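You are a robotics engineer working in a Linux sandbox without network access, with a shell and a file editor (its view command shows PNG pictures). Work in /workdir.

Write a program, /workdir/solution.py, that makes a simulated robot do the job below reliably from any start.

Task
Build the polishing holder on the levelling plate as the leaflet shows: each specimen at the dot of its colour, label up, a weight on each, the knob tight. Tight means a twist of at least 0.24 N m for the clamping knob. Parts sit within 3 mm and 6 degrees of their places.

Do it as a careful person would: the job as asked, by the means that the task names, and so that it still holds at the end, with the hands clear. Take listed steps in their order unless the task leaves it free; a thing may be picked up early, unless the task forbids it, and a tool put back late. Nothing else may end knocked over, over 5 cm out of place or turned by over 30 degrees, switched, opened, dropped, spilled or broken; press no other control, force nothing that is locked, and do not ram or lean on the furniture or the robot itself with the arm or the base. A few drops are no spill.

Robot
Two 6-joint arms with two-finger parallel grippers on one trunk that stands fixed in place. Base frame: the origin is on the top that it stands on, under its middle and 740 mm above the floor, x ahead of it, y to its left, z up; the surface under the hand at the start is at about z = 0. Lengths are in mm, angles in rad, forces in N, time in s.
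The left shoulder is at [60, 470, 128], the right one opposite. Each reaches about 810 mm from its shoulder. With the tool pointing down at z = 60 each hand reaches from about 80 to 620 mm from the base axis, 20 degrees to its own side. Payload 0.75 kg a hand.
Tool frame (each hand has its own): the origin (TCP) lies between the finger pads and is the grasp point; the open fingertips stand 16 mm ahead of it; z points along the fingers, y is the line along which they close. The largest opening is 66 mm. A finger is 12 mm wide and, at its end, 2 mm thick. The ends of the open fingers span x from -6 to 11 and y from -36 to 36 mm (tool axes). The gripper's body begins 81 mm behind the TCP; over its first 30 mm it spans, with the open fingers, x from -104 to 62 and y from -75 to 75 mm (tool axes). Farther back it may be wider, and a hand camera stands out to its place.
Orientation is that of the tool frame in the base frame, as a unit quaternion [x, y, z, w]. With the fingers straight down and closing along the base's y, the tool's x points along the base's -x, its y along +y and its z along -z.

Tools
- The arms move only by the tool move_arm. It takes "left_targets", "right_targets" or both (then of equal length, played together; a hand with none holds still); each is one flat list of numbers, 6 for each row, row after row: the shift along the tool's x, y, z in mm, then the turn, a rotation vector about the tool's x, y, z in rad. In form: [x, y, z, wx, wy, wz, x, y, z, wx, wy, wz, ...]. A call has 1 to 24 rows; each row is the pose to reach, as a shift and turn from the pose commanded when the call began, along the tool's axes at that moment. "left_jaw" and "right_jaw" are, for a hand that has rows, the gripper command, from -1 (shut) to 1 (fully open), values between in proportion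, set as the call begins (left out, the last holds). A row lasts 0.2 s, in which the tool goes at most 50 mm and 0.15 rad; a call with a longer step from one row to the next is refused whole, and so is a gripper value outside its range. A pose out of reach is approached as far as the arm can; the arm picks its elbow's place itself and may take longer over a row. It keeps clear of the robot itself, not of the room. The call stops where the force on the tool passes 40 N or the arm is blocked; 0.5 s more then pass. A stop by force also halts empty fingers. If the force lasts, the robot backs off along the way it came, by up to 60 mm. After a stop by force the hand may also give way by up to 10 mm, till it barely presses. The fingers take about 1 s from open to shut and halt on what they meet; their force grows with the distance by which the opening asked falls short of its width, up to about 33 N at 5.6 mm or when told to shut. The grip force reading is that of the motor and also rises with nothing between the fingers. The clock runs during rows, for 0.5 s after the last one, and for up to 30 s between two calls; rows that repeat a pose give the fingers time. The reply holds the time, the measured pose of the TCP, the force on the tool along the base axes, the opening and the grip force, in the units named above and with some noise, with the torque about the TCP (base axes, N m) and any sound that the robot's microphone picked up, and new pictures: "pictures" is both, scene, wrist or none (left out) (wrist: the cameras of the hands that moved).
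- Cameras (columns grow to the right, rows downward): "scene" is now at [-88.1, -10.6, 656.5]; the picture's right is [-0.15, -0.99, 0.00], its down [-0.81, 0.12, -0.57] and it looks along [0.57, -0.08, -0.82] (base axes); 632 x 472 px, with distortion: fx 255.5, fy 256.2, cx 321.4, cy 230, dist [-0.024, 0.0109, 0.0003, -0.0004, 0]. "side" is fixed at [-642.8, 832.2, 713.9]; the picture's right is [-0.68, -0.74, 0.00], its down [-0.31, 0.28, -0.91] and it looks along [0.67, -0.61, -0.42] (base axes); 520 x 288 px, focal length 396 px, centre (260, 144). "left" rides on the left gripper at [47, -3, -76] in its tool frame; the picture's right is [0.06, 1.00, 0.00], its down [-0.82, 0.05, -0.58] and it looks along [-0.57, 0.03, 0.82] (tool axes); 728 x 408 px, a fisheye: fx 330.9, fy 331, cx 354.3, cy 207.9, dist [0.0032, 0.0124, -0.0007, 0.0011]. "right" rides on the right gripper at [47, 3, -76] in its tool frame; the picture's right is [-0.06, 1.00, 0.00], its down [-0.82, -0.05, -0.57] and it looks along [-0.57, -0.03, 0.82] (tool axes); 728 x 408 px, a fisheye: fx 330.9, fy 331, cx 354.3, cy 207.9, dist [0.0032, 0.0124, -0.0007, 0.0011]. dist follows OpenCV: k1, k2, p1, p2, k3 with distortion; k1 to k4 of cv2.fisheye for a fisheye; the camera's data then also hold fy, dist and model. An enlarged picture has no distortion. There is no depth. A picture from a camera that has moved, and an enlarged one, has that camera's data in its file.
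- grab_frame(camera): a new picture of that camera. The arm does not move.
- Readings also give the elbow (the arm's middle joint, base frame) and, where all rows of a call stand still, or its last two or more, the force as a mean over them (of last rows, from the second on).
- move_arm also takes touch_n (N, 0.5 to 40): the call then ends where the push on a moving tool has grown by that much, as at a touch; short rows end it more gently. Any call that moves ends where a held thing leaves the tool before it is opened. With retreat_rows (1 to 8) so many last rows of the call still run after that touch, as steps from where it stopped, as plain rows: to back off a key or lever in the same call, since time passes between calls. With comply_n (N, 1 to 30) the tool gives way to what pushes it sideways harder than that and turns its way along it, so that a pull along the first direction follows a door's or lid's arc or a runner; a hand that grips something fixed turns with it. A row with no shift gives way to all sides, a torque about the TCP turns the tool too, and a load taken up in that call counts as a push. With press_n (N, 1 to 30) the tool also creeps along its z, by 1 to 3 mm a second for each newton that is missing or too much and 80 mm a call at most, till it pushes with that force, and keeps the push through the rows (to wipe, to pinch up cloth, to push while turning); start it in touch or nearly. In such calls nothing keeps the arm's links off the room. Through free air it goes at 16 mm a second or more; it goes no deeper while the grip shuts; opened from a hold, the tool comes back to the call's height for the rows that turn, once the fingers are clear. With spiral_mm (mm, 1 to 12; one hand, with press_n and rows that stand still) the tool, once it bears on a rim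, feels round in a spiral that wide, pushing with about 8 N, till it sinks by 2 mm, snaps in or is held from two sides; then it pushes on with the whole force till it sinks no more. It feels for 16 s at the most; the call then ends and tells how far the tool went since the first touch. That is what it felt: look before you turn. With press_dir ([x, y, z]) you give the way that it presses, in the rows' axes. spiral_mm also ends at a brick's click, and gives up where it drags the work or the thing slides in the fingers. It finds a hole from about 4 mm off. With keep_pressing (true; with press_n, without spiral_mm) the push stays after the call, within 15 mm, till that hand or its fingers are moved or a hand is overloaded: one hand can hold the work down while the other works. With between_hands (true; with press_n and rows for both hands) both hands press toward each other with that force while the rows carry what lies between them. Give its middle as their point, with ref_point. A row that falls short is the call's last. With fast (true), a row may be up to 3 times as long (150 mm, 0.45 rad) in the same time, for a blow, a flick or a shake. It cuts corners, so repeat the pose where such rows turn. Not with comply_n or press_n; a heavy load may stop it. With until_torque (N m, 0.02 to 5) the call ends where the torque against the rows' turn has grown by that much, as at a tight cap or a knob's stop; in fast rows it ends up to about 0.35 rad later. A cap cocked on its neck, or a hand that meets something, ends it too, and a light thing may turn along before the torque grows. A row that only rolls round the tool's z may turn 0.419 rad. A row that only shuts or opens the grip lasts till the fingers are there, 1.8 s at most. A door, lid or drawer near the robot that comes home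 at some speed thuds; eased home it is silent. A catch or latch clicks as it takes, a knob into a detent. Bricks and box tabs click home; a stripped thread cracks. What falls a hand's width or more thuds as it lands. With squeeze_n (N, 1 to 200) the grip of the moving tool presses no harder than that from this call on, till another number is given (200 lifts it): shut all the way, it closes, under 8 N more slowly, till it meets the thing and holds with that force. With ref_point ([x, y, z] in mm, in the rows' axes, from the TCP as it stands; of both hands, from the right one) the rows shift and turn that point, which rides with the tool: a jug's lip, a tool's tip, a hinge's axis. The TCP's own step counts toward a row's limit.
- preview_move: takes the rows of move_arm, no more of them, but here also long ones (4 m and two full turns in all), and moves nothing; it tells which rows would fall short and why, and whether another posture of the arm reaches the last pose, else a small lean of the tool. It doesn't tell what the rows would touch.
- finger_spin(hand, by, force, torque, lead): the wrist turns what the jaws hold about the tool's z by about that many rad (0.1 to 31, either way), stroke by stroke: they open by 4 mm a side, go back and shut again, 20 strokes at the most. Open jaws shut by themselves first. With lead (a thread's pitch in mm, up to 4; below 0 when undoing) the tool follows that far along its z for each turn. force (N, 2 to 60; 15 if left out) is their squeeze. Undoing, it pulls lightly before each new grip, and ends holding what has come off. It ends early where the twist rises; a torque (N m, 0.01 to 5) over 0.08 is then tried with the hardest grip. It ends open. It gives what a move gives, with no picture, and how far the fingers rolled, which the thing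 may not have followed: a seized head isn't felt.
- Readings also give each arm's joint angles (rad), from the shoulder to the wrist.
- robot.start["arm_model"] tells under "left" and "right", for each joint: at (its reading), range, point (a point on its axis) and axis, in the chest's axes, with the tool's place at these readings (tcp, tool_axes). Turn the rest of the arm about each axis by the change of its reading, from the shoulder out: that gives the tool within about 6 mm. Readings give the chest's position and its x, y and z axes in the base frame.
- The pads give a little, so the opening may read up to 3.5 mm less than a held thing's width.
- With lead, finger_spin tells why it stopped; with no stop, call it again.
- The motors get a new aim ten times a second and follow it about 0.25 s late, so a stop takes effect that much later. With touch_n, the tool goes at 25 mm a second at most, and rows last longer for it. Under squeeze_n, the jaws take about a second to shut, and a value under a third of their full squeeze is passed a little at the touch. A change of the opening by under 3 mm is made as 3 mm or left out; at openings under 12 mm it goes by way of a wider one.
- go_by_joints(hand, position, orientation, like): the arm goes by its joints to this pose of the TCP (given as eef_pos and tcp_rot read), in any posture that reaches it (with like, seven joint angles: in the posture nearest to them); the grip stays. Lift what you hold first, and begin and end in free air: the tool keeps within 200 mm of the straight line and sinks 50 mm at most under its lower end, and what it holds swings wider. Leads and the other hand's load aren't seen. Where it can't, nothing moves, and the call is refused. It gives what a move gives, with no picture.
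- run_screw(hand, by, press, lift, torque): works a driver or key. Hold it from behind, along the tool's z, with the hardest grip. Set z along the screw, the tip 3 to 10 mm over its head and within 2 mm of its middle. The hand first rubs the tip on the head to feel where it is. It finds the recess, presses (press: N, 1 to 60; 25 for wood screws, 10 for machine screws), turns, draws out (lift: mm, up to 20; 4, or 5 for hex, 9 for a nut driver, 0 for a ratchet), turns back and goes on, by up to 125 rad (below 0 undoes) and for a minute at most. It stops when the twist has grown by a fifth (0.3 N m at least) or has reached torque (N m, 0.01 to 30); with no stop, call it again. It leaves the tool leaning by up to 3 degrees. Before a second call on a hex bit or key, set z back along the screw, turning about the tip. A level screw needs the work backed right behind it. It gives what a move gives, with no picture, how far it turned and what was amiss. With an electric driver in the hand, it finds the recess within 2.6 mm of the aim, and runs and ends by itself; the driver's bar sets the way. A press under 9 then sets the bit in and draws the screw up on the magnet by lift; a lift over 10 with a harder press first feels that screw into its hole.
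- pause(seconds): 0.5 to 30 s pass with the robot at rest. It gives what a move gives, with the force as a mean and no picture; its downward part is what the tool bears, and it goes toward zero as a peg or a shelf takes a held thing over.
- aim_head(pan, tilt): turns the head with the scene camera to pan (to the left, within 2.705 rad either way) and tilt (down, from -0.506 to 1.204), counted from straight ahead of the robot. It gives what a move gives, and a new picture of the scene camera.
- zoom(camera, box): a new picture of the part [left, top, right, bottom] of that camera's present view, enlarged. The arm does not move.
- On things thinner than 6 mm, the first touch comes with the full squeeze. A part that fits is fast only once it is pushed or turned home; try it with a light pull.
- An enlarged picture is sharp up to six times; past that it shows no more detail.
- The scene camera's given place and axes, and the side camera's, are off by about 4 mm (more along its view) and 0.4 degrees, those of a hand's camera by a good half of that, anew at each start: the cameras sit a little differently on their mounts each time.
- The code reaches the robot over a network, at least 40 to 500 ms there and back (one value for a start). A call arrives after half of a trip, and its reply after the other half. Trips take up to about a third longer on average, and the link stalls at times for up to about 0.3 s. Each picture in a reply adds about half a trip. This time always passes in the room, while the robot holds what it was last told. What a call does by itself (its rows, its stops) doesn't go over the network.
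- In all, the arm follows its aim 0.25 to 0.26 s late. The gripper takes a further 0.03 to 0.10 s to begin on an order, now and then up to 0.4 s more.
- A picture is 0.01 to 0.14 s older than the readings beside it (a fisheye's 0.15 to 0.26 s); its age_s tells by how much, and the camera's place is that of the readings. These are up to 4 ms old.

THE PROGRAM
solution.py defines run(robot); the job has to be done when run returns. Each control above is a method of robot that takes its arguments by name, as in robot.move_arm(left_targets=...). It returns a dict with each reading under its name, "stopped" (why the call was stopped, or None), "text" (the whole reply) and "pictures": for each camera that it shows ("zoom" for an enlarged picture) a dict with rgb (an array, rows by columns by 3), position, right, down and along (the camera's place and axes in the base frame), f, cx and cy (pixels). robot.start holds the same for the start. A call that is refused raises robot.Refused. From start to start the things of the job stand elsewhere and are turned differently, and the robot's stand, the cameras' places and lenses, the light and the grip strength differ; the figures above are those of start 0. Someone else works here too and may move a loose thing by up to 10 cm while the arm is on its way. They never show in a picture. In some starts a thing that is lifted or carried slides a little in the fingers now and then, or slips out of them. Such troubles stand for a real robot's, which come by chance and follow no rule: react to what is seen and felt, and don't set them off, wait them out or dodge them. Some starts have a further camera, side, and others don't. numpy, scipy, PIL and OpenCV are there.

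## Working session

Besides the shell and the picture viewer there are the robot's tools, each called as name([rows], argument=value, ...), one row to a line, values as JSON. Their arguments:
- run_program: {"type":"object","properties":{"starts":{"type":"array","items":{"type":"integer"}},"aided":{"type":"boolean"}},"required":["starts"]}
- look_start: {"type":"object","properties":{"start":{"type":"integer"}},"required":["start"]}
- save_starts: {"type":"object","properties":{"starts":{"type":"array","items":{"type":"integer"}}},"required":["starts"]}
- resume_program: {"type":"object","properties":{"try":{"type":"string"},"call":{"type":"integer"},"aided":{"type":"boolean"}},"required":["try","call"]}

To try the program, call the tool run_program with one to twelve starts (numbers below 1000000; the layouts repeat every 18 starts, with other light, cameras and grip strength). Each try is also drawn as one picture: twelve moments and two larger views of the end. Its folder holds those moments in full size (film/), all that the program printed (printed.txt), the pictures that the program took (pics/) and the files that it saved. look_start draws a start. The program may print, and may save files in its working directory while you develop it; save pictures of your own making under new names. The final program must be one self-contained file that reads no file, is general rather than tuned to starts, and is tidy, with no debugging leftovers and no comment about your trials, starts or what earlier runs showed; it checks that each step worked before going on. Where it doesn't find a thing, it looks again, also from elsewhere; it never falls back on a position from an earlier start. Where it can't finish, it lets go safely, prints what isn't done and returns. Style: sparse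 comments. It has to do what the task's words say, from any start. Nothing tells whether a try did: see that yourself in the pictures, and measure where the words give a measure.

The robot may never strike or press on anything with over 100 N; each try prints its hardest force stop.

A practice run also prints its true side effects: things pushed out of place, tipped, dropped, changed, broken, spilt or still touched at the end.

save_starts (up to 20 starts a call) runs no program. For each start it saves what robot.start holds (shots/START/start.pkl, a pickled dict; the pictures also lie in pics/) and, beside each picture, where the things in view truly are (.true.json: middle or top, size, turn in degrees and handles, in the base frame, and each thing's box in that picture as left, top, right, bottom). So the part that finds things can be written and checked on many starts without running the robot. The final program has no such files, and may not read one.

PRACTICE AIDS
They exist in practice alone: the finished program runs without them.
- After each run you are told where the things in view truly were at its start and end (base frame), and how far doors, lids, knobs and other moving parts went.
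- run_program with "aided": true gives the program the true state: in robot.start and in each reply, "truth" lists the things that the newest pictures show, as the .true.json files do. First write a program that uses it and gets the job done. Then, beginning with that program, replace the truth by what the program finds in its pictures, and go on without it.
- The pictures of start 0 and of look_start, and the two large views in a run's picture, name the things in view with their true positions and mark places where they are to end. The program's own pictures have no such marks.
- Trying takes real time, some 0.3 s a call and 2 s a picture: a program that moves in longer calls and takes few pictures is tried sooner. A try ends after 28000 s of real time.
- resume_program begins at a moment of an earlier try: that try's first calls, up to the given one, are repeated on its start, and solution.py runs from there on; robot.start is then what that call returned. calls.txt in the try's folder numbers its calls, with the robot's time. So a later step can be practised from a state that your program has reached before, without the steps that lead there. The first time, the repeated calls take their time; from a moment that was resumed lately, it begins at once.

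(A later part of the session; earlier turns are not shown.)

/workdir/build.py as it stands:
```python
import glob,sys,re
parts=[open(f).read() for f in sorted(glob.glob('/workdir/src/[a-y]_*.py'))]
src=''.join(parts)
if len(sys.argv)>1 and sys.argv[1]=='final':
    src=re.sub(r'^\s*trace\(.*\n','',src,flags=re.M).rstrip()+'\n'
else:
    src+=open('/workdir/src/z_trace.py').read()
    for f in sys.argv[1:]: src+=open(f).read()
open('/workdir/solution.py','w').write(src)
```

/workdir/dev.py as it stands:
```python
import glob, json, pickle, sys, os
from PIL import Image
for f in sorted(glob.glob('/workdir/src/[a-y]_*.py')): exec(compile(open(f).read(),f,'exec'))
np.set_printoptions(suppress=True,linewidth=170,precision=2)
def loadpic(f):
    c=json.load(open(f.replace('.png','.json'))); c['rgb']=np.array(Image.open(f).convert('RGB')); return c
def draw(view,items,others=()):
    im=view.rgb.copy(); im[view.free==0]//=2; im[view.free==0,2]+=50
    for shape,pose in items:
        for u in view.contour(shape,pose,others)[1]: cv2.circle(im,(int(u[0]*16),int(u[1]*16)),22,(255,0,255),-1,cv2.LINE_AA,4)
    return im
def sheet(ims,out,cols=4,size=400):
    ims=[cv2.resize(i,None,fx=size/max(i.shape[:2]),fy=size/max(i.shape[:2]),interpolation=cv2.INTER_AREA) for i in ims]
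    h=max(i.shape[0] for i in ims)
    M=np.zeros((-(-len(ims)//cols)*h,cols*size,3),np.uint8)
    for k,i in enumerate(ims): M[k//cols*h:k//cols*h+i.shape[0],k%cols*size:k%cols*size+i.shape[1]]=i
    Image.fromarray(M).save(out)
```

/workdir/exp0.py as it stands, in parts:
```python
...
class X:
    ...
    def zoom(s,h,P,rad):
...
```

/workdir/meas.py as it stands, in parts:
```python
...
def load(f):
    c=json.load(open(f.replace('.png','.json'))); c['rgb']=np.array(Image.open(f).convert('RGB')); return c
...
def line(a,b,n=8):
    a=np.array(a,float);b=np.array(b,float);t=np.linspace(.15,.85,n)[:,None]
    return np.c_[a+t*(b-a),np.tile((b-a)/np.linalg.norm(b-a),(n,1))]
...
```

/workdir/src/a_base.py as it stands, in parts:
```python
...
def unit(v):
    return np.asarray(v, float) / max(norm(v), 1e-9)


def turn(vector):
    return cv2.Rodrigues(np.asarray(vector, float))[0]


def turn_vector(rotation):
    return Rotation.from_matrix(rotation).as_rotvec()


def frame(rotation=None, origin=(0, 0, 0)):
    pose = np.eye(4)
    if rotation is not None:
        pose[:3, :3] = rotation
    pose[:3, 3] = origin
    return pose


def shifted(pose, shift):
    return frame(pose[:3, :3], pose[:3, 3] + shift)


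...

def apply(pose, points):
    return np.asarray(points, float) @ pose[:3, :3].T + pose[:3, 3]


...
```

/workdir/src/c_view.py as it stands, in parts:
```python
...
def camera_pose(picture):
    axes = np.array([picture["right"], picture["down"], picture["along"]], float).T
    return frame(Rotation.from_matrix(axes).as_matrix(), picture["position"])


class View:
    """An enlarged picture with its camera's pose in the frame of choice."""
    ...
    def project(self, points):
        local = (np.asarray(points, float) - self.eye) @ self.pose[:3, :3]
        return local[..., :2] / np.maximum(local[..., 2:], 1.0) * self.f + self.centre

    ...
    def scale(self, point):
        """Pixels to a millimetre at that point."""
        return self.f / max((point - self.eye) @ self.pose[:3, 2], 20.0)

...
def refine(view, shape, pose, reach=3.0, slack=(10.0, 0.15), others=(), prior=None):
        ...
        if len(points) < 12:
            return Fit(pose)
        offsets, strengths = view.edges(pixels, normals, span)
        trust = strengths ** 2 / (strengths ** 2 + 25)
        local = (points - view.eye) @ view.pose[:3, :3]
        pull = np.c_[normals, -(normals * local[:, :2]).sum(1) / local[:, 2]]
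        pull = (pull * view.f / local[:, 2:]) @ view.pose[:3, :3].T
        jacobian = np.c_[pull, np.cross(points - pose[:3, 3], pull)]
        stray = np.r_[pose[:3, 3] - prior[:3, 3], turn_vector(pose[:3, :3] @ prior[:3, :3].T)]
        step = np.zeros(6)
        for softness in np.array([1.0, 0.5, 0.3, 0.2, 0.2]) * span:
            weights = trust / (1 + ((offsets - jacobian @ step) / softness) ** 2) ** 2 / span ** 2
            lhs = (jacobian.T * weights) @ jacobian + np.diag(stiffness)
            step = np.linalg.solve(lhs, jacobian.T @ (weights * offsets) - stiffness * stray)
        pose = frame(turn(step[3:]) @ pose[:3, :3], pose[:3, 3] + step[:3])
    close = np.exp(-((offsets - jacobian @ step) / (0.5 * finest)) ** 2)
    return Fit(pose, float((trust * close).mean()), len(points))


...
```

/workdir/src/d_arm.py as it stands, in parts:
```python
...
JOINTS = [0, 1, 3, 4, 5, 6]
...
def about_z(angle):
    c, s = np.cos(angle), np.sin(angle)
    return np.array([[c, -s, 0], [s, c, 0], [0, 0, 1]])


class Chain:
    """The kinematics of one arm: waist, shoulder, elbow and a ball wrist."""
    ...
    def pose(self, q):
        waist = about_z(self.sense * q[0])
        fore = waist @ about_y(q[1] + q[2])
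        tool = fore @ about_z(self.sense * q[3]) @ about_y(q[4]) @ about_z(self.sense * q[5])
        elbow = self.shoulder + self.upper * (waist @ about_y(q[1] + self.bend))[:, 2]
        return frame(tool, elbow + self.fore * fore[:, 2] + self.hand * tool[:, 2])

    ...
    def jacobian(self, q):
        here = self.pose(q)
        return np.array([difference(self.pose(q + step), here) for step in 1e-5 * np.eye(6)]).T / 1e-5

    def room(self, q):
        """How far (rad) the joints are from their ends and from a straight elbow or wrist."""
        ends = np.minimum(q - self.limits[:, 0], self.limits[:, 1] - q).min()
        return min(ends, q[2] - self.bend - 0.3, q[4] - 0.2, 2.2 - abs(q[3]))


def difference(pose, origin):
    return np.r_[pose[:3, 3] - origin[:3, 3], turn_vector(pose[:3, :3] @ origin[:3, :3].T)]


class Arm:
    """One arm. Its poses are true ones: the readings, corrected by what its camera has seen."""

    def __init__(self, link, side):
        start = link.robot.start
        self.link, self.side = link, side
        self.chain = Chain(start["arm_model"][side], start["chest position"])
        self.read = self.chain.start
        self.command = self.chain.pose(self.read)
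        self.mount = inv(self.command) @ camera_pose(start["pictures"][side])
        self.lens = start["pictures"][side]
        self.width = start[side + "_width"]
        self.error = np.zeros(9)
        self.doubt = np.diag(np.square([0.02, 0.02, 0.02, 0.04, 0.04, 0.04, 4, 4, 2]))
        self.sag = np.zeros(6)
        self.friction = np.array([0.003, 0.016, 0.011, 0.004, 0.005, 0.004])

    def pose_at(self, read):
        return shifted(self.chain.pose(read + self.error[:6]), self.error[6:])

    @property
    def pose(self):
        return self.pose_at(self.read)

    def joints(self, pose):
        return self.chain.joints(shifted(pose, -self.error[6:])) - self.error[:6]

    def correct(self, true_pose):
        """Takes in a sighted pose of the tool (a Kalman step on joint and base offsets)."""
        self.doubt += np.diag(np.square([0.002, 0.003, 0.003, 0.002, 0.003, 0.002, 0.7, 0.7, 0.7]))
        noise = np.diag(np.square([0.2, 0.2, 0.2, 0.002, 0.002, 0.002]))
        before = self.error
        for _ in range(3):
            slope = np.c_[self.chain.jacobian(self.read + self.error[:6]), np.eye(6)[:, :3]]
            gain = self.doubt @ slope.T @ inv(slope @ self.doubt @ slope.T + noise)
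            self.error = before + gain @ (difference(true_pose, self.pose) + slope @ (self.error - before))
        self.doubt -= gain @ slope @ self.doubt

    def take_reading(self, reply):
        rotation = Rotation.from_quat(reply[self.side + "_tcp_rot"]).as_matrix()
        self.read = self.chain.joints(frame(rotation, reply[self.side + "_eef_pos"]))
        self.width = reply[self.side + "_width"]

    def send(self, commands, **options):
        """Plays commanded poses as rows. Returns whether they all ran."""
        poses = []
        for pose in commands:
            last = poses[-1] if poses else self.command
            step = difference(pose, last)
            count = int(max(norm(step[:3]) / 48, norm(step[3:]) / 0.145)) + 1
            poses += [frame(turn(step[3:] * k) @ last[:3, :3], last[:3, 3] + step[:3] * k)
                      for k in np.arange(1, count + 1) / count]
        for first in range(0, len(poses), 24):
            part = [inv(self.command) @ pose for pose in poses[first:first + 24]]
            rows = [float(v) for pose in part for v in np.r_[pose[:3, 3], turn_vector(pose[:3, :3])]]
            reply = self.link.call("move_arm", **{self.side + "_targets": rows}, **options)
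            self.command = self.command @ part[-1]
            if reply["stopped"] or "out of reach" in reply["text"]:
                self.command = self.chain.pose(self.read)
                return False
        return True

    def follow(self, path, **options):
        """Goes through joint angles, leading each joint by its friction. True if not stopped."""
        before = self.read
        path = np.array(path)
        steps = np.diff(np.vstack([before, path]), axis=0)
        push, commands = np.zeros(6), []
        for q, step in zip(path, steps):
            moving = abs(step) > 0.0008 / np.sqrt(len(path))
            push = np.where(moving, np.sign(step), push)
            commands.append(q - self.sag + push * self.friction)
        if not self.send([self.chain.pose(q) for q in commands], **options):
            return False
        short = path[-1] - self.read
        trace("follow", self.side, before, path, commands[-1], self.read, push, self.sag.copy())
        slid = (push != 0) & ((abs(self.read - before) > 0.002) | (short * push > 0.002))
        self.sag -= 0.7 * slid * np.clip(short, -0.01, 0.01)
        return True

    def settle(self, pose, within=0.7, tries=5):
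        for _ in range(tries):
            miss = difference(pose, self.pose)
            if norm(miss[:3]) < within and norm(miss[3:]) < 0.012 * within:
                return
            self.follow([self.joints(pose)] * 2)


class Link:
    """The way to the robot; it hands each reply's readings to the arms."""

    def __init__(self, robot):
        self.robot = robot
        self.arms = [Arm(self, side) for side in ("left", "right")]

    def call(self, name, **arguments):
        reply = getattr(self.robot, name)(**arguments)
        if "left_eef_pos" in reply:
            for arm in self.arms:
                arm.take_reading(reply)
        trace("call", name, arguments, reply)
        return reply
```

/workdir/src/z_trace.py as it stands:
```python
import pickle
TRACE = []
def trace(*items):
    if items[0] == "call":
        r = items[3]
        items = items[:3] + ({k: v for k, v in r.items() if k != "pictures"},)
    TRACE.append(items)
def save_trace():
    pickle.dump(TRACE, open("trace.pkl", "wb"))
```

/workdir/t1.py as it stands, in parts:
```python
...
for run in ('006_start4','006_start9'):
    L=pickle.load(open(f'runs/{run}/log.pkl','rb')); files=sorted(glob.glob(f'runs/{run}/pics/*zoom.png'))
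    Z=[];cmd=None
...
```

```bash
cd /workdir && ls runs/008_start18 && cat > an1.py <<'EOF'
from dev import *
import glob
st=pickle.load(open('shots/0/start.pkl','rb'))
np.set_printoptions(precision=1)
ch=Chain(st['arm_model']['right'],st['chest position'])
for d in sorted(glob.glob('runs/008_*'))[:2]:
    T=[t for t in pickle.load(open(d+'/trace.pkl','rb')) if t[0]=='note']
    for a,b in zip(T,T[1:]):
        print('%7s'%b[1],(b[2]-a[2])*1e3,'xyz',difference(ch.pose(b[2]),ch.pose(a[2]))[:3],'c-r',np.round((b[3]-b[2])*1e3).astype(int))
EOF
python3 an1.py
```

```text
calls.txt
film
film.png
pics
printed.txt
solution.py
trace.pkl
  pause [-0.1  0.5 -0.8 -0.   0.3 -0.1] xyz [0.1 0.1 0. ] c-r [ 5 -5  0  7 -9 -1]
  pause [ 0.2  0.7 -1.3  0.   0.7  0.2] xyz [0.  0.2 0.1] c-r [  5  -6   2   7 -10  -1]
  pause [-0.1  0.5 -0.8 -0.   0.3 -0.1] xyz [0.1 0.1 0. ] c-r [  5  -6   2   7 -10  -1]
 still1 [ 0.6 -0.9  1.4 -1.1 -2.1  0.7] xyz [ 0.   0.1 -0. ] c-r [ 4 -5  1  8 -8 -2]
 still1 [-0.4  0.3 -0.2 -0.  -0.2 -0.4] xyz [ 0.2  0.  -0.1] c-r [ 5 -6  1  8 -8 -1]
 still1 [-0.1  0.5 -0.8 -0.   0.3 -0.1] xyz [0.1 0.1 0. ] c-r [ 5 -6  2  8 -8 -1]
 still1 [ 0.1  0.3 -0.5  0.   0.2  0.1] xyz [0.  0.1 0. ] c-r [ 5 -6  2  8 -9 -1]
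 still5 [ 0.2  0.7 -1.1  0.   0.4  0.2] xyz [0.  0.2 0. ] c-r [ 4 -7  4  8 -9 -1]
 still5 [-0.1  0.5 -0.8 -0.   0.3 -0.1] xyz [0.1 0.1 0. ] c-r [ 5 -8  4  8 -9 -1]
 still5 [-0.   0.8 -1.3 -0.   0.5 -0. ] xyz [0.1 0.2 0. ] c-r [  5  -8   6   8 -10  -1]
  down3 [-0.5  0.3  0.4  2.7 -7.5 -0.6] xyz [ 0.3  1.4 -0.3] c-r [  5  -8  14   5 -12  -1]
  down3 [  0.9  -1.   10.2  -0.6 -13.7  -3.4] xyz [-0.1  0.5 -2.6] c-r [ 4 -6 12  6 -8  3]
  down3 [ 0.9  2.1  6.8 -0.5 -6.1  1. ] xyz [-0.4 -0.1 -3. ] c-r [  3  -7  14   6 -11   2]
  down3 [  0.8  -0.   12.8  -0.  -12.7   0.9] xyz [-0.5 -0.2 -3.8] c-r [ 2 -6  9  6 -8  1]
  down3 [-0.5 -0.6  7.4  0.5 -9.5 -0.5] xyz [ 0.2  0.1 -1.9] c-r [ 3 -4 10  6 -8  1]
  down3 [ 0.1  3.3  3.2 -0.  -6.5 -1.5] xyz [ 0.2  0.6 -2.5] c-r [  3  -6  15   6 -10   3]
    x+1 [ 0.7  0.1  1.5  0.  -1.6  0.7] xyz [-0.3  0.1 -0.5] c-r [ 0 -5 11  6 -8  0]
    x+1 [-0.   0.1  0.5 -0.  -0.6  1.7] xyz [-0.  -0.  -0.2] c-r [-2 -3  8  6 -7 -3]
    x+1 [-1.7  6.5 -1.   0.1  1.8 -4.4] xyz [ 0.7 -0.3 -2.7] c-r [-2 -8  7  6 -7 -1]
    x+1 [-2.9  0.6 -0.7 -0.   0.  -2.9] xyz [ 1.3 -0.4 -0.1] c-r [-1 -7  5  6 -7  0]
    x+1 [-2.5  0.2 -1.3 -0.   1.1 -2.5] xyz [ 1.1 -0.4  0.3] c-r [-1 -6  4  6 -7  1]
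    x+1 [0. 0. 0. 0. 0. 0.] xyz [0. 0. 0.] c-r [-3 -5  2  6 -6 -1]
    y+1 [-1.   1.7 -1.9 -0.   0.3 -1. ] xyz [ 0.6  0.2 -0.2] c-r [-1 -3 -1  6 -4  0]
    y+1 [-0.   1.6 -2.8  0.   1.2 -0. ] xyz [0.2 0.4 0.1] c-r [ 0 -1 -4  6 -4  1]
    y+1 [  0.3   6.5 -10.9   0.    4.4   0.3] xyz [0.6 1.7 0.2] c-r [ 1 -4  2  6 -6  2]
    y+1 [-0.1  3.6 -3.3 -0.  -0.3 -0.1] xyz [ 0.4  0.8 -0.7] c-r [ 2 -5  0  6 -4  3]
    y+1 [ 1.1  5.1 -6.7 -2.8  1.1  1.4] xyz [ 0.6  1.3 -0.4] c-r [ 1 -6  1  9 -3  2]
    y+1 [-0.2  6.5 -8.6 -0.   2.2 -0.3] xyz [ 0.8  1.5 -0.5] c-r [ 3 -9  5  9 -3  3]
 pause2 [ 0.3  1.  -1.9  0.   0.9  0.2] xyz [0.  0.3 0.1] c-r [  2 -10   7   9  -4   3]
 pause2 [-0.   0.8 -1.6  0.   0.8 -0. ] xyz [0.1 0.2 0.1] c-r [  2 -11   8   9  -5   3]
 pause2 [ 0.2  0.7 -1.1  0.   0.4  0.2] xyz [0.  0.2 0. ] c-r [  2 -12   9   9  -5   3]
  pause [ 0.  -1.1  1.   0.5 -2.7  0. ] xyz [0.  0.3 0.2] c-r [  2  -5   2   9 -12  -3]
  pause [-0.   0.8 -1.6  0.   0.8 -0. ] xyz [0.1 0.2 0.1] c-r [  2  -5   3   9 -12  -3]
  pause [ 0.6 -0.9  1.4 -1.1 -2.1  0.7] xyz [ 0.   0.1 -0. ] c-r [  1  -4   2  10 -10  -4]
 still1 [-0.1  0.5 -0.8  0.   0.3  0.9] xyz [0.1 0.1 0. ] c-r [  2  -5   3  10 -11  -5]
 still1 [ 0.2  0.7 -1.1  0.   0.4  0.2] xyz [0.  0.2 0. ] c-r [  1  -6   4  10 -11  -5]
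 still1 [ 0.1  0.3 -0.5  0.   0.2  0.1] xyz [0.  0.1 0. ] c-r [  1  -6   4  10 -11  -5]
 still1 [ 0.1  0.3 -0.5  0.   0.2  0.1] xyz [0.  0.1 0. ] c-r [  1  -6   5  10 -11  -5]
 still5 [ 0.4  0.6 -0.2  0.  -0.3  0.4] xyz [-0.1  0.2 -0.2] c-r [  1  -7   5  10 -11  -6]
 still5 [-0.5 -0.2  0.2  1.6 -1.2 -0.6] xyz [-0.   0.2 -0. ] c-r [  1  -7   5   8 -10  -5]
 still5 [-0.1 -1.7  3.   0.5 -4.1 -2.9] xyz [ 0.   0.1 -0.1] c-r [ 2 -5  2  8 -6 -2]
  down3 [ 0.6  1.4 -1.5 -1.7 -6.   0.8] xyz [ 0.7  1.4 -0.2] c-r [ 1 -6 12 10 -9 -3]
  down3 [ 0.   0.8  8.4 -0.  -9.2  0.2] xyz [-0.  -0.  -2.9] c-r [  1  -5  12  10 -10  -3]
  down3 [ -0.2  -0.4  12.3  -0.  -11.9   0. ] xyz [-0.1 -0.4 -3.5] c-r [ 1 -4  8 10 -7 -3]
  down3 [  0.1   0.4   9.    1.6 -10.6   0.1] xyz [-0.3  0.2 -2.9] c-r [ 1 -3  8  8 -6 -3]
  down3 [-0.1  0.5  6.6 -0.  -7.1  0. ] xyz [-0.  -0.1 -2.2] c-r [ 1 -3  9  8 -8 -3]
  down3 [-0.2  1.4  7.9 -0.  -9.3 -0.1] xyz [ 0.1 -0.  -3. ] c-r [ 1 -3  9  8 -8 -3]
    x+1 [ 0.4 -0.   2.1 -0.  -2.   0.4] xyz [-0.2 -0.  -0.6] c-r [-1 -1  5  8 -6 -5]
    x+1 [-1.3  0.7  1.3 -1.7 -0.9 -1.1] xyz [ 0.8 -0.5 -0.7] c-r [-2  0  1 10 -4 -6]
    x+1 [-1.   4.5 -2.   0.6  1.9 -1.1] xyz [ 0.4 -0.  -1.5] c-r [-3 -3  1  9 -5 -7]
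    x+1 [-3.9  2.6 -1.5  1.1  0.4 -4.1] xyz [ 1.6 -0.4 -0.8] c-r [-1 -4  0  8 -4 -5]
    x+1 [-3.7  0.1 -0.2 -0.   0.  -3.7] xyz [ 1.6 -0.7  0. ] c-r [ 1 -3 -2  8 -4 -3]
    x+1 [-0.   1.   0.  -0.  -1.1  0. ] xyz [ 0.1  0.2 -0.5] c-r [-1 -3 -5  8 -2 -5]
    y+1 [ 0.3  4.8 -6.2  0.   1.4  0.3] xyz [ 0.4  1.2 -0.4] c-r [ 0 -4 -4  8 -1 -4]
    y+1 [-0.5  4.  -9.3  0.   5.3 -0.5] xyz [0.7 1.  0.9] c-r [ 1 -5  0  8 -5 -3]
    y+1 [ 0.8  3.2 -3.4  0.   0.2  0.8] xyz [ 0.   0.9 -0.5] c-r [ 1 -5 -1  8 -3 -3]
    y+1 [-0.6  3.8 -5.7 -0.   1.9 -0.7] xyz [ 0.7  0.8 -0.1] c-r [ 3 -5 -1  8 -3 -1]
    y+1 [ 0.1  2.2 -2.1  0.  -0.1  0.1] xyz [ 0.2  0.5 -0.4] c-r [ 4 -4 -4  8 -1 -1]
    y+1 [ 0.2  3.2 -7.2  0.   3.9  0.2] xyz [0.3 0.9 0.6] c-r [ 4 -4 -2  8 -3  0]
 pause2 [ 0.4  1.3 -2.7  0.   1.4  0.3] xyz [0.  0.4 0.2] c-r [ 4 -5  0  8 -4  0]
 pause2 [-0.1 -1.8  2.2  0.5 -3.2 -0.2] xyz [0.  0.1 0.2] c-r [ 4 -3 -2  8 -1  0]
 pause2 [ 0.3  1.  -1.6  0.   0.6  0.3] xyz [0.  0.3 0. ] c-r [ 4 -4  0  8 -2  0]
```

```bash
cd /workdir && cat runs/008_start18/pics/000_right.json | head -c 700; echo; cat > an1.py <<'EOF'
from dev import *
import glob
st=pickle.load(open('shots/0/start.pkl','rb'))
np.set_printoptions(precision=2)
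for d in sorted(glob.glob('runs/007_*')):
  T=[t[3] for t in pickle.load(open(d+'/trace.pkl','rb')) if t[0]=='call' and 'left_eef_pos' in t[3]]
  for side in ('left','right'):
    ch=Chain(st['arm_model'][side],st['chest position'])
    E=[]
    for r in T:
        q=np.array(r[side+'_joint angles'])[JOINTS]
        P=frame(Rotation.from_quat(r[side+'_tcp_rot']).as_matrix(),r[side+'_eef_pos'])
        E.append(difference(ch.pose(q),P)*[1,1,1,1e3,1e3,1e3])
    E=np.unique(np.array(E),axis=0); print(d[-2:],side,E.mean(0),E.std(0))
print(T[-1]['left_eef_pos'],T[-1]['left_tcp_rot'],T[-1]['left_joint angles'],T[-1]['left_elbow'],T[-1]['chest position'],T[-1]['chest axes'])
print(ch.shoulder,ch.upper,ch.bend,ch.fore,ch.hand,ch.limits)
EOF
python3 an1.py
```

```text
{"position": [245.3, -337.9, 341.7], "right": [0.0569, 0.9984, -0.0067], "down": [0.8232, -0.0431, 0.5662], "along": [0.565, -0.0378, -0.8242], "f": 330.9, "cx": 354.3, "cy": 207.9, "fy": 331.0, "dist": [0.0032, 0.0124, -0.0007, 0.0011], "model": "fisheye", "age_s": 0.178}
28 left [-0.06 -0.01  0.01  0.25  0.48 -0.86] [0.25 0.28 0.31 1.04 1.25 1.14]
28 right [-0.03 -0.07 -0.   -0.59  0.48  1.  ] [0.23 0.21 0.28 1.06 1.29 1.06]
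31 left [-0.02  0.09 -0.06  0.22  0.55 -0.57] [0.2  0.24 0.27 1.05 1.24 1.13]
31 right [ 0.03 -0.    0.01 -0.07  0.47  0.85] [0.23 0.26 0.28 1.06 1.25 0.95]
33 left [-0.04  0.04  0.05  0.21  0.46 -0.96] [0.21 0.22 0.32 1.09 1.2  1.05]
33 right [-0.07 -0.01  0.06 -0.45  0.6   0.94] [0.21 0.23 0.3  1.04 1.14 1.27]
34 left [-0.05  0.11 -0.02  0.92  0.4  -0.59] [0.2  0.25 0.3  1.27 1.4  1.15]
34 right [-0.03 -0.02  0.01 -0.18  0.71  0.65] [0.21 0.22 0.3  0.89 1.17 1.16]
[295.8, 482.4, 309.2] [-0.006, 1.0, -0.002, 0.015] [-0.056, -0.389, 0.0, 1.688, 0.003, 1.815, -0.044] [2.0, 466.9, 428.1] [0.1, -0.1, 128.0] [[1.0, 0.0, 0.0], [0.0, 1.0, 0.0], [0.0, 0.0, 1.0]]
[  60. -470.  128.] 305.89986923828525 0.1958935122200436 300.0354145763463 199.71915281214268 [[-3.05  3.05]
 [-1.82  1.22]
 [ 0.03  3.11]
 [-3.05  3.05]
 [-1.83  2.2 ]
 [-3.05  3.05]]
```

```bash
cd /workdir && python3 - <<'EOF'
import re
s=open('src/d_arm.py').read()
a=s.index('class Arm:')
s=s[:a]+'''class Arm:
    """One arm. Its poses are true ones: the readings, corrected by what its camera has seen."""

    def __init__(self, link, side):
        start = link.robot.start
        self.link, self.side = link, side
        self.chain = Chain(start["arm_model"][side], start["chest position"])
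        self.take_reading(start)
        self.command = self.chain.pose(self.read)
        self.lens = start["pictures"][side]
        self.mount = inv(self.command) @ camera_pose(self.lens)
        self.error = np.zeros(9)
        self.doubt = np.diag(np.square([0.02, 0.02, 0.02, 0.04, 0.04, 0.04, 4, 4, 2]))
        self.drag = Drag()

    def pose_at(self, read):
        return shifted(self.chain.pose(read + self.error[:6]), self.error[6:])

    @property
    def pose(self):
        return self.pose_at(self.read)

    def joints(self, pose):
        return self.chain.joints(shifted(pose, -self.error[6:])) - self.error[:6]

    def correct(self, true_pose):
        """Takes in a sighted pose of the tool (a Kalman step on joint and base offsets)."""
        self.doubt += np.diag(np.square([0.002, 0.003, 0.003, 0.002, 0.003, 0.002, 0.7, 0.7, 0.7]))
        noise = np.diag(np.square([0.2, 0.2, 0.2, 0.002, 0.002, 0.002]))
        before = self.error
        for _ in range(3):
            slope = np.c_[self.chain.jacobian(self.read + self.error[:6]), np.eye(6)[:, :3]]
            gain = self.doubt @ slope.T @ inv(slope @ self.doubt @ slope.T + noise)
            miss = difference(true_pose, self.pose) + slope @ (self.error - before)
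            self.error = before + gain @ miss
        self.doubt -= gain @ slope @ self.doubt

    def take_reading(self, reply):
        """The joint readings are coarse; the position reading sharpens them."""
        q = np.array(reply[self.side + "_joint angles"])[JOINTS]
        rest = reply[self.side + "_eef_pos"] - self.chain.pose(q)[:3, 3]
        self.read = q + np.linalg.pinv(self.chain.jacobian(q)[:3], rcond=0.05) @ rest
        self.width = reply[self.side + "_width"]

    def send(self, commands, **options):
        """Plays commanded poses as rows. Returns whether they all ran."""
        poses = []
        for pose in commands:
            last = poses[-1] if poses else self.command
            step = difference(pose, last)
            count = int(max(norm(step[:3]) / 48, norm(step[3:]) / 0.145)) + 1
            poses += [advanced(last, step * k / count) for k in range(1, count + 1)]
        for first in range(0, len(poses), 24):
            part = [inv(self.command) @ pose for pose in poses[first:first + 24]]
            rows = [float(v) for p in part for v in np.r_[p[:3, 3], turn_vector(p[:3, :3])]]
            reply = self.link.call("move_arm", **{self.side + "_targets": rows}, **options)
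            self.command = self.command @ part[-1]
            if reply["stopped"] or "out of reach" in reply["text"]:
                self.restart()
                return False
        return True

    def restart(self):
        """After a stop the robot goes on from where the hand is."""
        self.command = self.chain.pose(self.read)
        self.drag.forget()

    def follow(self, path, free=True, **options):
        """Goes through joint angles, leading each joint by its drag. True if not stopped."""
        before, path = self.read, np.array(path)
        push, commands = np.zeros(6), []
        for q, step in zip(path, np.diff(np.vstack([before, path]), axis=0)):
            push = np.where(abs(step) > 0.0007 / np.sqrt(len(path)), np.sign(step), push)
            slope = push * self.chain.friction(q)
            commands.append(q + self.drag.lead(slope))
        if not self.send([self.chain.pose(q) for q in commands + commands[-1:]], **options):
            return False
        trace("follow", self.side, before, path, commands[-1], self.read, push, self.drag.state.copy())
        if free:
            self.drag.learn(slope, path[-1] - self.read, self.read - before)
        return True

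    def settle(self, pose, within=0.7, tries=5):
        for _ in range(tries):
            miss = difference(pose, self.pose)
            if norm(miss[:3]) < within and norm(miss[3:]) < 0.015 * within:
                return
            self.follow([self.joints(pose)])


class Drag:
    """Learns how far each soft joint trails its command: a sag plus a multiple of its friction."""

    def __init__(self):
        self.state = np.tile([0.0, 1.0], (6, 1))
        self.doubt = np.tile(np.diag([0.01 ** 2, 0.25 ** 2]), (6, 1, 1))

    def forget(self):
        self.doubt[:, 0, 0] += 0.01 ** 2

    def lead(self, friction):
        return self.state[:, 0] + self.state[:, 1] * friction

    def learn(self, friction, short, moved):
        self.doubt += np.diag([0.0006 ** 2 + (0.01 * min(norm(moved), 1)) ** 2, 0.03 ** 2])
        for j in np.flatnonzero(friction):
            if abs(moved[j]) > 0.001 or short[j] * np.sign(friction[j]) > 0.0007:
                slope = np.array([1, friction[j]])
                gain = self.doubt[j] @ slope / (slope @ self.doubt[j] @ slope + 0.001 ** 2)
                self.state[j] += gain * np.clip(short[j], -0.03, 0.03)
                self.doubt[j] -= np.outer(gain, slope @ self.doubt[j])
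        self.state[:, 1] = np.clip(self.state[:, 1], 0.3, 2.5)


'''+s[s.index('class Link:'):]
s=s.replace('''    def room(self, q):''','''    def friction(self, q):
        """The usual lag of each joint (rad); the shoulder's grows with the weight that it bears."""
        out = norm((self.pose(q)[:3, 3] - self.shoulder)[:2])
        return np.array([2.2, 2.5 + 0.0235 * out, 7.5, 2.0, 2.5, 1.8]) / 1000

    def room(self, q):''')
s=s.replace('''def difference(pose, origin):
    return np.r_[pose[:3, 3] - origin[:3, 3], turn_vector(pose[:3, :3] @ origin[:3, :3].T)]


''','')
open('src/d_arm.py','w').write(s)
s=open('src/a_base.py').read()
s=s.replace('''def apply(pose, points):''','''def difference(pose, origin):
    return np.r_[pose[:3, 3] - origin[:3, 3], turn_vector(pose[:3, :3] @ origin[:3, :3].T)]


def advanced(pose, step):
    return frame(turn(step[3:]) @ pose[:3, :3], pose[:3, 3] + step[:3])


def apply(pose, points):''')
open('src/a_base.py','w').write(s)
s=open('src/c_view.py').read()
s=s.replace('''        stray = np.r_[pose[:3, 3] - prior[:3, 3], turn_vector(pose[:3, :3] @ prior[:3, :3].T)]
''','''        stray = difference(pose, prior)
''').replace("pose = frame(turn(step[3:]) @ pose[:3, :3], pose[:3, 3] + step[:3])","pose = advanced(pose, step)")
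open('src/c_view.py','w').write(s)
EOF
cat > e3.py <<'EOF'
DOWN=np.diag([-1.,1,-1])
def run(robot):
    link=Link(robot); rng=np.random.default_rng(3)
    def go(arm,T):
        a,b=arm.read,arm.joints(T); n=int(abs(b-a).max()/.08)+2
        print(arm.follow([a+(b-a)*(.5-.5*np.cos(np.pi*k/n)) for k in range(1,n+1)]),end=' ')
    for arm in link.arms:
        s=-arm.chain.sense
        go(arm,frame(DOWN,(300,480*s,300)))
    link.call('aim_head',pan=0.3,tilt=.9); c=robot.grab_frame(camera='scene')['pictures']['scene']
    v=View(c,camera_pose(c)); arm=link.arms[0]
    P=np.array([230.,60,330]); d=unit(P-v.eye); z=unit(np.cross(d,np.cross([.2,-1,-.3],d)))
    for k,jaw in ((0,0.),(1,0.),(0,-1.),(0,1.)):
        x=d if k==0 else np.cross(d,z)
        R=np.c_[x,np.cross(z,x),z]
        go(arm,frame(R,P)); arm.send([arm.command]*6,left_jaw=jaw); arm.settle(frame(R,P))
        for mid,half in ((-35,65),(-110,170)):
            u=v.project(P+z*mid); h=half*v.scale(P)
            robot.zoom(camera='scene',box=[int(a) for a in np.clip(np.r_[u-[1.33*h,h],u+[1.33*h,h]],0,[632,472]*2)])
            trace('shot',arm.pose,arm.width)
        robot.zoom(camera='left',box=[150,0,558,408])
    for arm in link.arms[::-1]:
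        s=-arm.chain.sense
        for i in range(4):
            r,az=rng.uniform(400,570),rng.uniform(.6,1.1)
            T=frame(about_z(-s*az+rng.uniform(-.7,.7))@DOWN,(60+r*np.cos(az),s*(470-r*np.sin(az)),170))
            if arm.side=='right' and i==0: go(link.arms[0],frame(DOWN,(300,480,300)))
            go(arm,T)
            for j in range(5):
                T=shifted(T,rng.normal(0,1.5,3)*[1,1,0]+[0,0,-8])
                for k in range(3):
                    arm.follow([arm.joints(T)]); trace('goal',k,T,arm.pose)
        go(arm,frame(DOWN,(300,480*s,300)))
    save_trace()
EOF
python3 build.py e3.py
```

```text
(no output)
```

run_program(starts=[4])

```text
start 4: the program ran to its end; ended at 199 s after 162 calls; force stops 0; side effects: none; picture: runs/009_start4/film.png
truly, at the start (base frame, mm): specimen disc middle [253.0, 195.0, 20.0], turned -90.0 degrees; guide disc middle [462.0, 330.0, 19.0], turned 167.0 degrees; spacer ring middle [268.0, 376.0, 12.0], turned 8.0 degrees; green specimen middle [246.0, -228.0, 20.0], turned -56.0 degrees; load weight middle [320.0, -170.0, 32.0], turned -90.0 degrees; black specimen middle [195.0, -170.0, 20.0], turned -90.0 degrees; load weight middle [320.0, -240.0, 32.0], turned -90.0 degrees; yellow specimen middle [200.0, -357.0, 20.0], turned -163.0 degrees; load weight middle [320.0, -310.0, 32.0], turned -90.0 degrees; red specimen middle [254.0, -384.0, 20.0], turned 94.0 degrees; load weight middle [460.0, -199.0, 31.0], turned -154.0 degrees; blue specimen middle [195.0, -267.0, 20.0], turned -91.0 degrees; load weight middle [452.0, -292.0, 31.0], turned 68.0 degrees; white specimen middle [263.0, -140.0, 20.0], turned 106.0 degrees; load weight middle [466.0, -347.0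, 31.0], turned 130.0 degrees; clamping knob middle [285.0, 325.0, 17.0], turned -90.0 degrees
truly, at the end (base frame, mm): specimen disc middle [253.0, 195.0, 20.0], turned -90.0 degrees; guide disc middle [462.0, 330.0, 19.0], turned 167.0 degrees; spacer ring middle [268.0, 376.0, 12.0], turned 8.0 degrees; green specimen middle [246.0, -228.0, 20.0], turned -56.0 degrees; load weight middle [320.0, -170.0, 32.0], turned -90.0 degrees; black specimen middle [195.0, -170.0, 20.0], turned -90.0 degrees; load weight middle [320.0, -240.0, 32.0], turned -90.0 degrees; yellow specimen middle [200.0, -357.0, 20.0], turned -163.0 degrees; load weight middle [320.0, -310.0, 32.0], turned -90.0 degrees; red specimen middle [254.0, -384.0, 20.0], turned 94.0 degrees; load weight middle [460.0, -199.0, 31.0], turned -154.0 degrees; blue specimen middle [195.0, -267.0, 20.0], turned -91.0 degrees; load weight middle [452.0, -292.0, 31.0], turned 68.0 degrees; white specimen middle [263.0, -140.0, 20.0], turned 106.0 degrees; load weight middle [466.0, -347.0, 31.0], turned 130.0 degrees; clamping knob middle [285.0, 325.0, 17.0], turned -90.0 degrees
True True True True True True True True True True True True True True True True True
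```

```bash
cd /workdir && cat > an1.py <<'EOF'
from dev import *
import glob
d='runs/009_start4'
T=pickle.load(open(d+'/trace.pkl','rb'))
for k in range(3):
    G=np.array([difference(t[3],t[2]) for t in T if t[0]=='goal' and t[1]==k])
    print(k,'rms',np.sqrt((G**2).mean(0))*[1,1,1,1e3,1e3,1e3], 'max',abs(G).max(0)*[1,1,1,1e3,1e3,1e3])
F=[t for t in T if t[0]=='follow']
print(F[70][-1].T*[[1e3],[1]], F[-1][-1].T*[[1e3],[1]])
S=[t for t in T if t[0]=='shot']; Z=sorted(glob.glob(d+'/pics/*zoom.png'))
ims=[]
for i,(zi,si,k,rng_) in enumerate(((0,0,0,(-100,30,60)),(3,2,1,(-100,30,60)),(1,1,0,(-260,40,140)),(4,3,1,(-260,40,140)))):
    c=loadpic(Z[zi]); v=View(c,camera_pose(c)); P=S[si][1]; print(S[si][2])
    z0,z1,w=rng_; s=720/(z1-z0)
    zz,ww=np.meshgrid(np.arange(z0,z1,1/s),np.arange(-w,w,1/s))
    L=np.stack([0*zz,ww,zz] if k==0 else [ww,0*zz,zz],-1)
    u=v.project(apply(P,L)).astype(np.float32); im=cv2.remap(v.rgb,u,None,cv2.INTER_CUBIC)
    im=(255*(im/255.)**.6).astype(np.uint8)
    g=10 if s>4 else 20
    for z in range(z0,z1,g): cv2.line(im,(int((z-z0)*s),0),(int((z-z0)*s),999),(255,255,0) if z else (255,0,0),1); cv2.putText(im,str(z),(int((z-z0)*s)+1,12),0,.4,(255,0,0))
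    for y in range(-w,w,g): cv2.line(im,(0,int((y+w)*s)),(999,int((y+w)*s)),(255,255,0) if y else (255,0,0),1); cv2.putText(im,str(y),(0,int((y+w)*s)-1),0,.4,(255,0,0))
    ims.append(im)
sheet(ims,'v/a.png',2,720)
EOF
python3 an1.py
```

```text
0 rms [0.78 0.96 1.57 3.15 2.47 2.19] max [2.11 2.13 4.4  8.59 5.99 5.37]
1 rms [0.6  0.73 1.41 3.09 2.56 2.09] max [1.46 1.8  4.   7.49 6.74 5.45]
2 rms [0.52 0.63 1.23 2.99 2.65 2.08] max [ 1.3   1.4   2.9  10.45  5.97  6.54]
[[-0.28 -8.56  0.46  1.11 -3.32 -0.69]
 [ 0.77  0.92  0.47  0.89  0.5   1.01]] [[ 1.64 -5.52 -5.55 -5.32  3.74  5.18]
 [ 1.31  0.87  0.91  1.02  0.35  0.88]]
33.1
33.1
33.1
33.1
```

View /workdir/v/a.png

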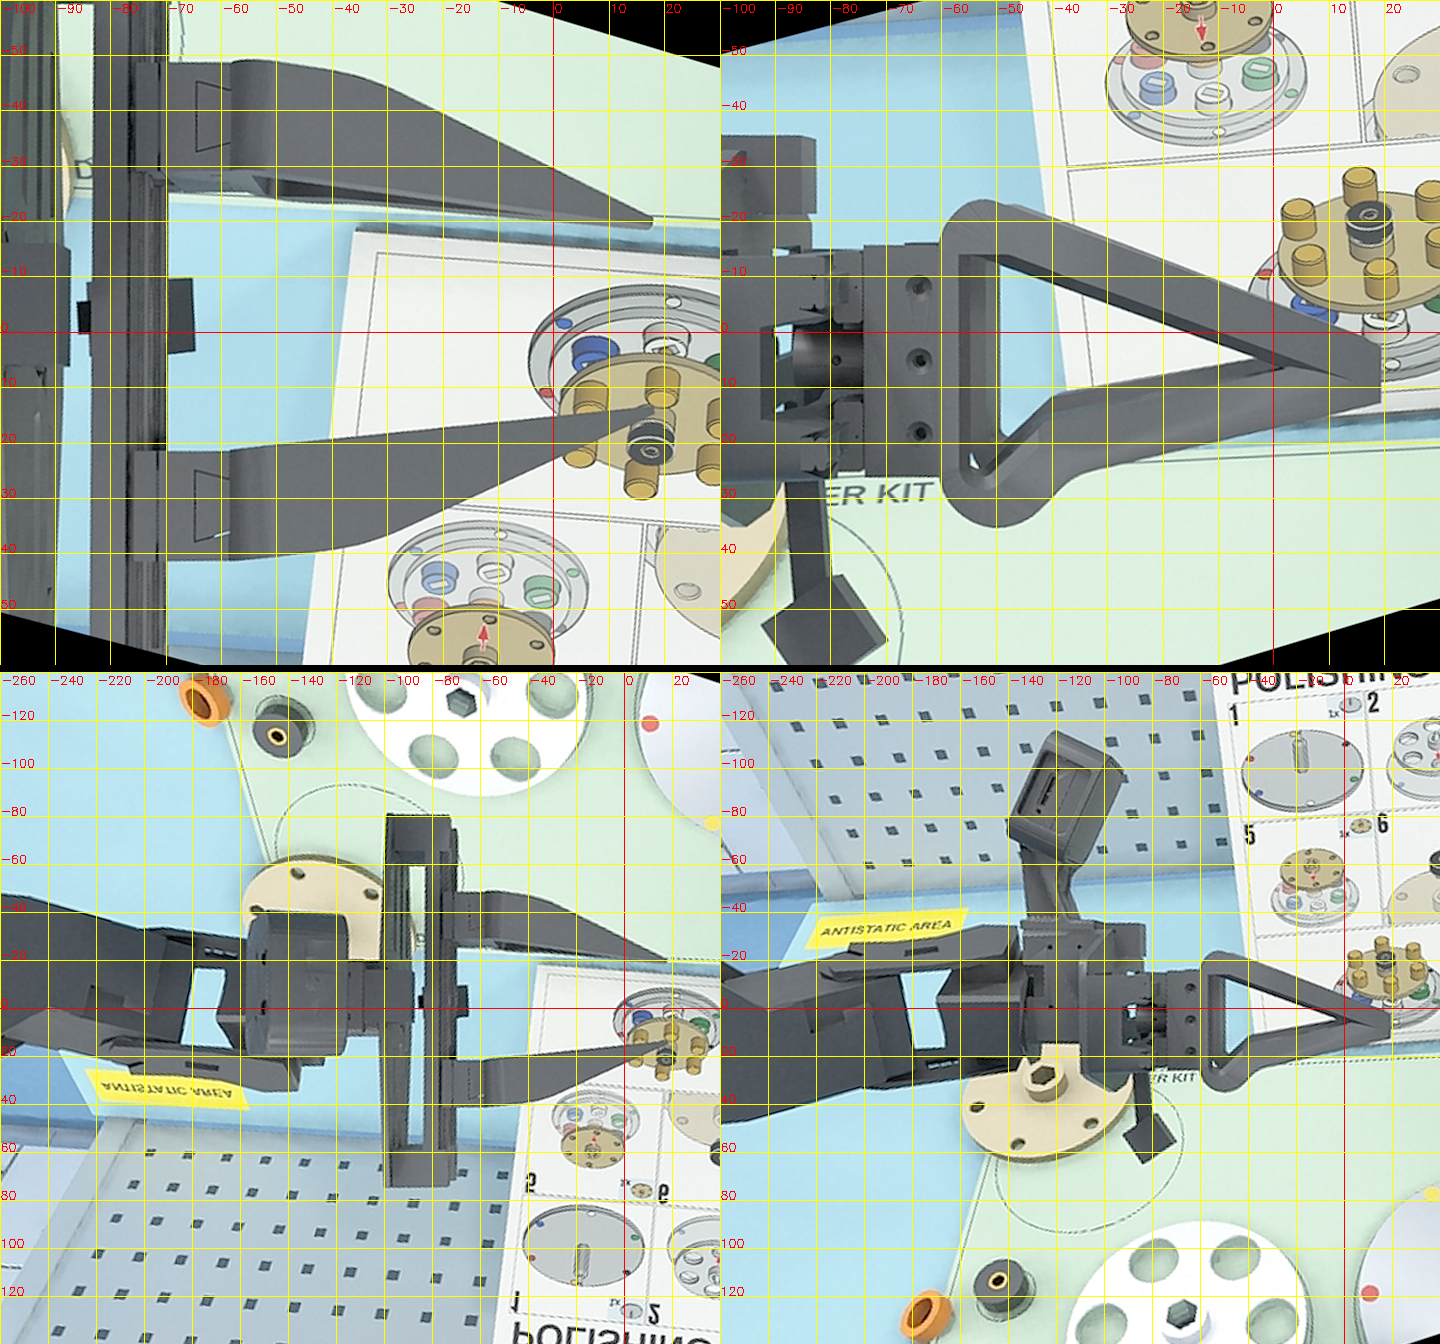

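```bash
cd /workdir
cat > an1.py <<'EOF'
from dev import *
T=pickle.load(open('runs/009_start4/trace.pkl','rb'))
F=[t for t in T if t[0]=='follow']
I=lambda a:' '.join('%4d'%x for x in np.round(a*1e3))
for t in F[38:72]:
    _,side,before,path,cmd,read,push,state=t
    print('want',I(path[-1]-before),'| miss',I(read-path[-1]),'| c-r',I(cmd-read),'|',''.join('-0+'[int(p)+1] for p in push))
EOF
python3 an1.py
```

```text
want    0   -7   45    0  -33    1 | miss    0   -5   10    0   -5   -1 | c-r    2  -24    8   -1   -8    5 | 0-+0-0
want    0    5  -10    0    5    1 | miss    0    2   -7    0    3   -1 | c-r    2   -3    7   -1   -8    5 | 0+-0+0
want    0   -2    7    0   -3    1 | miss    0    3   -4    0    0    1 | c-r    2  -29   17   -2  -11    3 | 0-+0-0
want   -1    2   23    0  -24   -2 | miss    1    1   -6    0    6    2 | c-r   -1   -4   22   -2  -17    0 | -++0--
want   -1   -1    6    0   -6   -2 | miss    1    1    5    0   -3    2 | c-r   -2  -28   13   -2  -11   -2 | --+0--
want   -1   -1   -5    0    3   -2 | miss    1    0    5    0   -3    2 | c-r   -3  -16    1   -2   -5   -3 | -0-0+-
want  214   41 -210    0  168 -306 | miss    4    3  -12   -2    4   -1 | c-r   -2   -6   14    0  -10   -1 | ++-0+-
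want    0  -14   58    2  -39    5 | miss    0    2    6   -2   -5    0 | c-r   -4  -33   20    2  -10    3 | 0-++-+
want    0   -2   -6    2    5    0 | miss    0    1  -11   -2   14    2 | c-r   -4  -33   21    3  -21   -1 | 0--++0
want    0   -1   11    2  -14   -2 | miss   -1    1    0   -2   -1    2 | c-r   -3  -34   25    5  -16   -2 | 0-++--
want    0  -13   48    2  -34   -3 | miss    0    2    1   -2   -2    3 | c-r   -4  -35   24    6  -15   -4 | 0-++--
want    0   -2   -1    2    2   -3 | miss   -1   -4    1    3   -4    1 | c-r   -3  -30   15    1   -9   -4 | 0--++-
want    1    4   -1   -3    4   -1 | miss    0   -3    6    0   -4    1 | c-r   -2   -3   10    1   -7   -2 | ++--+0
want    2   10    9    0  -18    2 | miss   -2   -7   13    0   -8   -2 | c-r    0    4    9    2   -5    2 | +++0-+
want    2    7  -13    0    8    2 | miss   -2   -2   12    0   -9    0 | c-r    1    3   -3    2    3    2 | ++-0++
want    2    2  -12    0    9    0 | miss   -2    2    3    0    0    0 | c-r    2    0    0    2   -2   -1 | ++-0+0
want    3    5   12    0  -22    1 | miss   -1   -1    3    0    3    0 | c-r    3    2    7    2   -8    2 | +++0-+
want    1    1   -3    0   -3    0 | miss    1    2    1   -2    2    2 | c-r    1   -1    0    4   -8   -2 | ++-0-0
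want   -1   -2   -1    2   -2   -2 | miss    1   -1   -4   -2    1    2 | c-r   -1  -29    4    5   -9   -4 | 0--+--
want    2    1   31    2  -28    1 | miss    3   -2   18    0  -11    4 | c-r   -1    2   -9    4    3   -3 | ++++-+
want   -3    2  -18    0   11   -4 | miss   -2   -1    8    0   -2    1 | c-r   -2    3  -14    3    4   -6 | -+-0+-
want    2    1   -8    0    2   -1 | miss    0    1   -5    0    4   -6 | c-r    1    1   -5    3   -1    3 | ++-0+0
want  -90 -330  408    0  -78 -258 | miss    2   -8  -10   -2    7   -2 | c-r   -5  -19    9    5   -9   -3 | --+0--
want    5    5   41    2  -35   10 | miss    2    2   -3    2    0    7 | c-r   -4    5   11    3   -9   -6 | ++++-+
want   -2   -2    3   -2    0   -7 | miss   -2    2   -3    2    0   -5 | c-r   -5  -22   13   -1   -7   -2 | --+-0-
want    2   -2    3   -2    0    5 | miss   -2    2   -2    2    0   -5 | c-r   -1  -23   14   -2   -7    4 | +-+-0+
want    6   -3   31   -2  -28   10 | miss   -6   -1    1    2    1   -1 | c-r    4  -21   11   -3  -10    2 | +-+--+
want    6    1   -1   -2   -1    1 | miss    0   -1    2   -2   -4    2 | c-r    1    6    3    0   -5    0 | ++---+
want    0    1   -2    2    4   -2 | miss    1    5    2   -2    5    1 | c-r   -1    1    2    4   -9   -4 | 0+-++-
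want   -7   -6   27    2  -33   -7 | miss   -1   -3    9    0   -6   -2 | c-r   -2  -19    2    3   -3   -2 | --++--
want    1    3   -9    0    6    2 | miss    0   -2    5    0   -3    0 | c-r    1    5   -5    1   -1    1 | ++-0++
want    0    2   -5    0    3    0 | miss    0    2    1    0    0    0 | c-r   -1    2   -3    1   -2   -1 | 0+-0+0
want    0   10    9    0  -21    0 | miss    0    0   -7    0    0    0 | c-r    0    3   11    1   -4   -1 | 0++0-0
want    0    0    7    0    0    0 | miss    0    0   -6    0    1    1 | c-r    0   -9   14    1   -4   -2 | 00+000
```

```bash
cd /workdir && cat > e4.py <<'EOF'
DOWN=np.diag([-1.,1,-1])
def run(robot):
    link=Link(robot); rng=np.random.default_rng(3)
    def go(arm,T):
        a,b=arm.read,arm.joints(T); n=int(abs(b-a).max()/.08)+2
        print(arm.follow([a+(b-a)*(.5-.5*np.cos(np.pi*k/n)) for k in range(1,n+1)]),end=' ')
    for arm in link.arms:
        s=-arm.chain.sense
        go(arm,frame(DOWN,(300,480*s,300)))
    arm=link.arms[1]
    go(arm,frame(about_z(1.1)@DOWN,(270,-10,170)))
    q=arm.chain.joints(arm.command)
    def to(q2,n,tag):
        nonlocal q
        arm.send([arm.chain.pose(q+(q2-q)*(.5-.5*np.cos(np.pi*k/n))) for k in range(1,n+1)]); q=q2
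        trace('note',tag,arm.read,q)
    for j,d in ((1,.008),(2,.005),(4,.003),(0,.002)):
        for sgn in [1]*5+[-1]*9+[1]*6: to(q+sgn*d*np.eye(6)[j],1,'j%d'%j)
    for n in (1,2,4,8):
        for sgn in (1,-1,1,-1): to(q+sgn*.04*np.eye(6)[2],n,'e%d'%n)
        for sgn in (1,-1,1,-1): to(q+sgn*.04*np.eye(6)[1],n,'s%d'%n)
    save_trace()
EOF
python3 build.py e4.py
```

```text
(no output)
```

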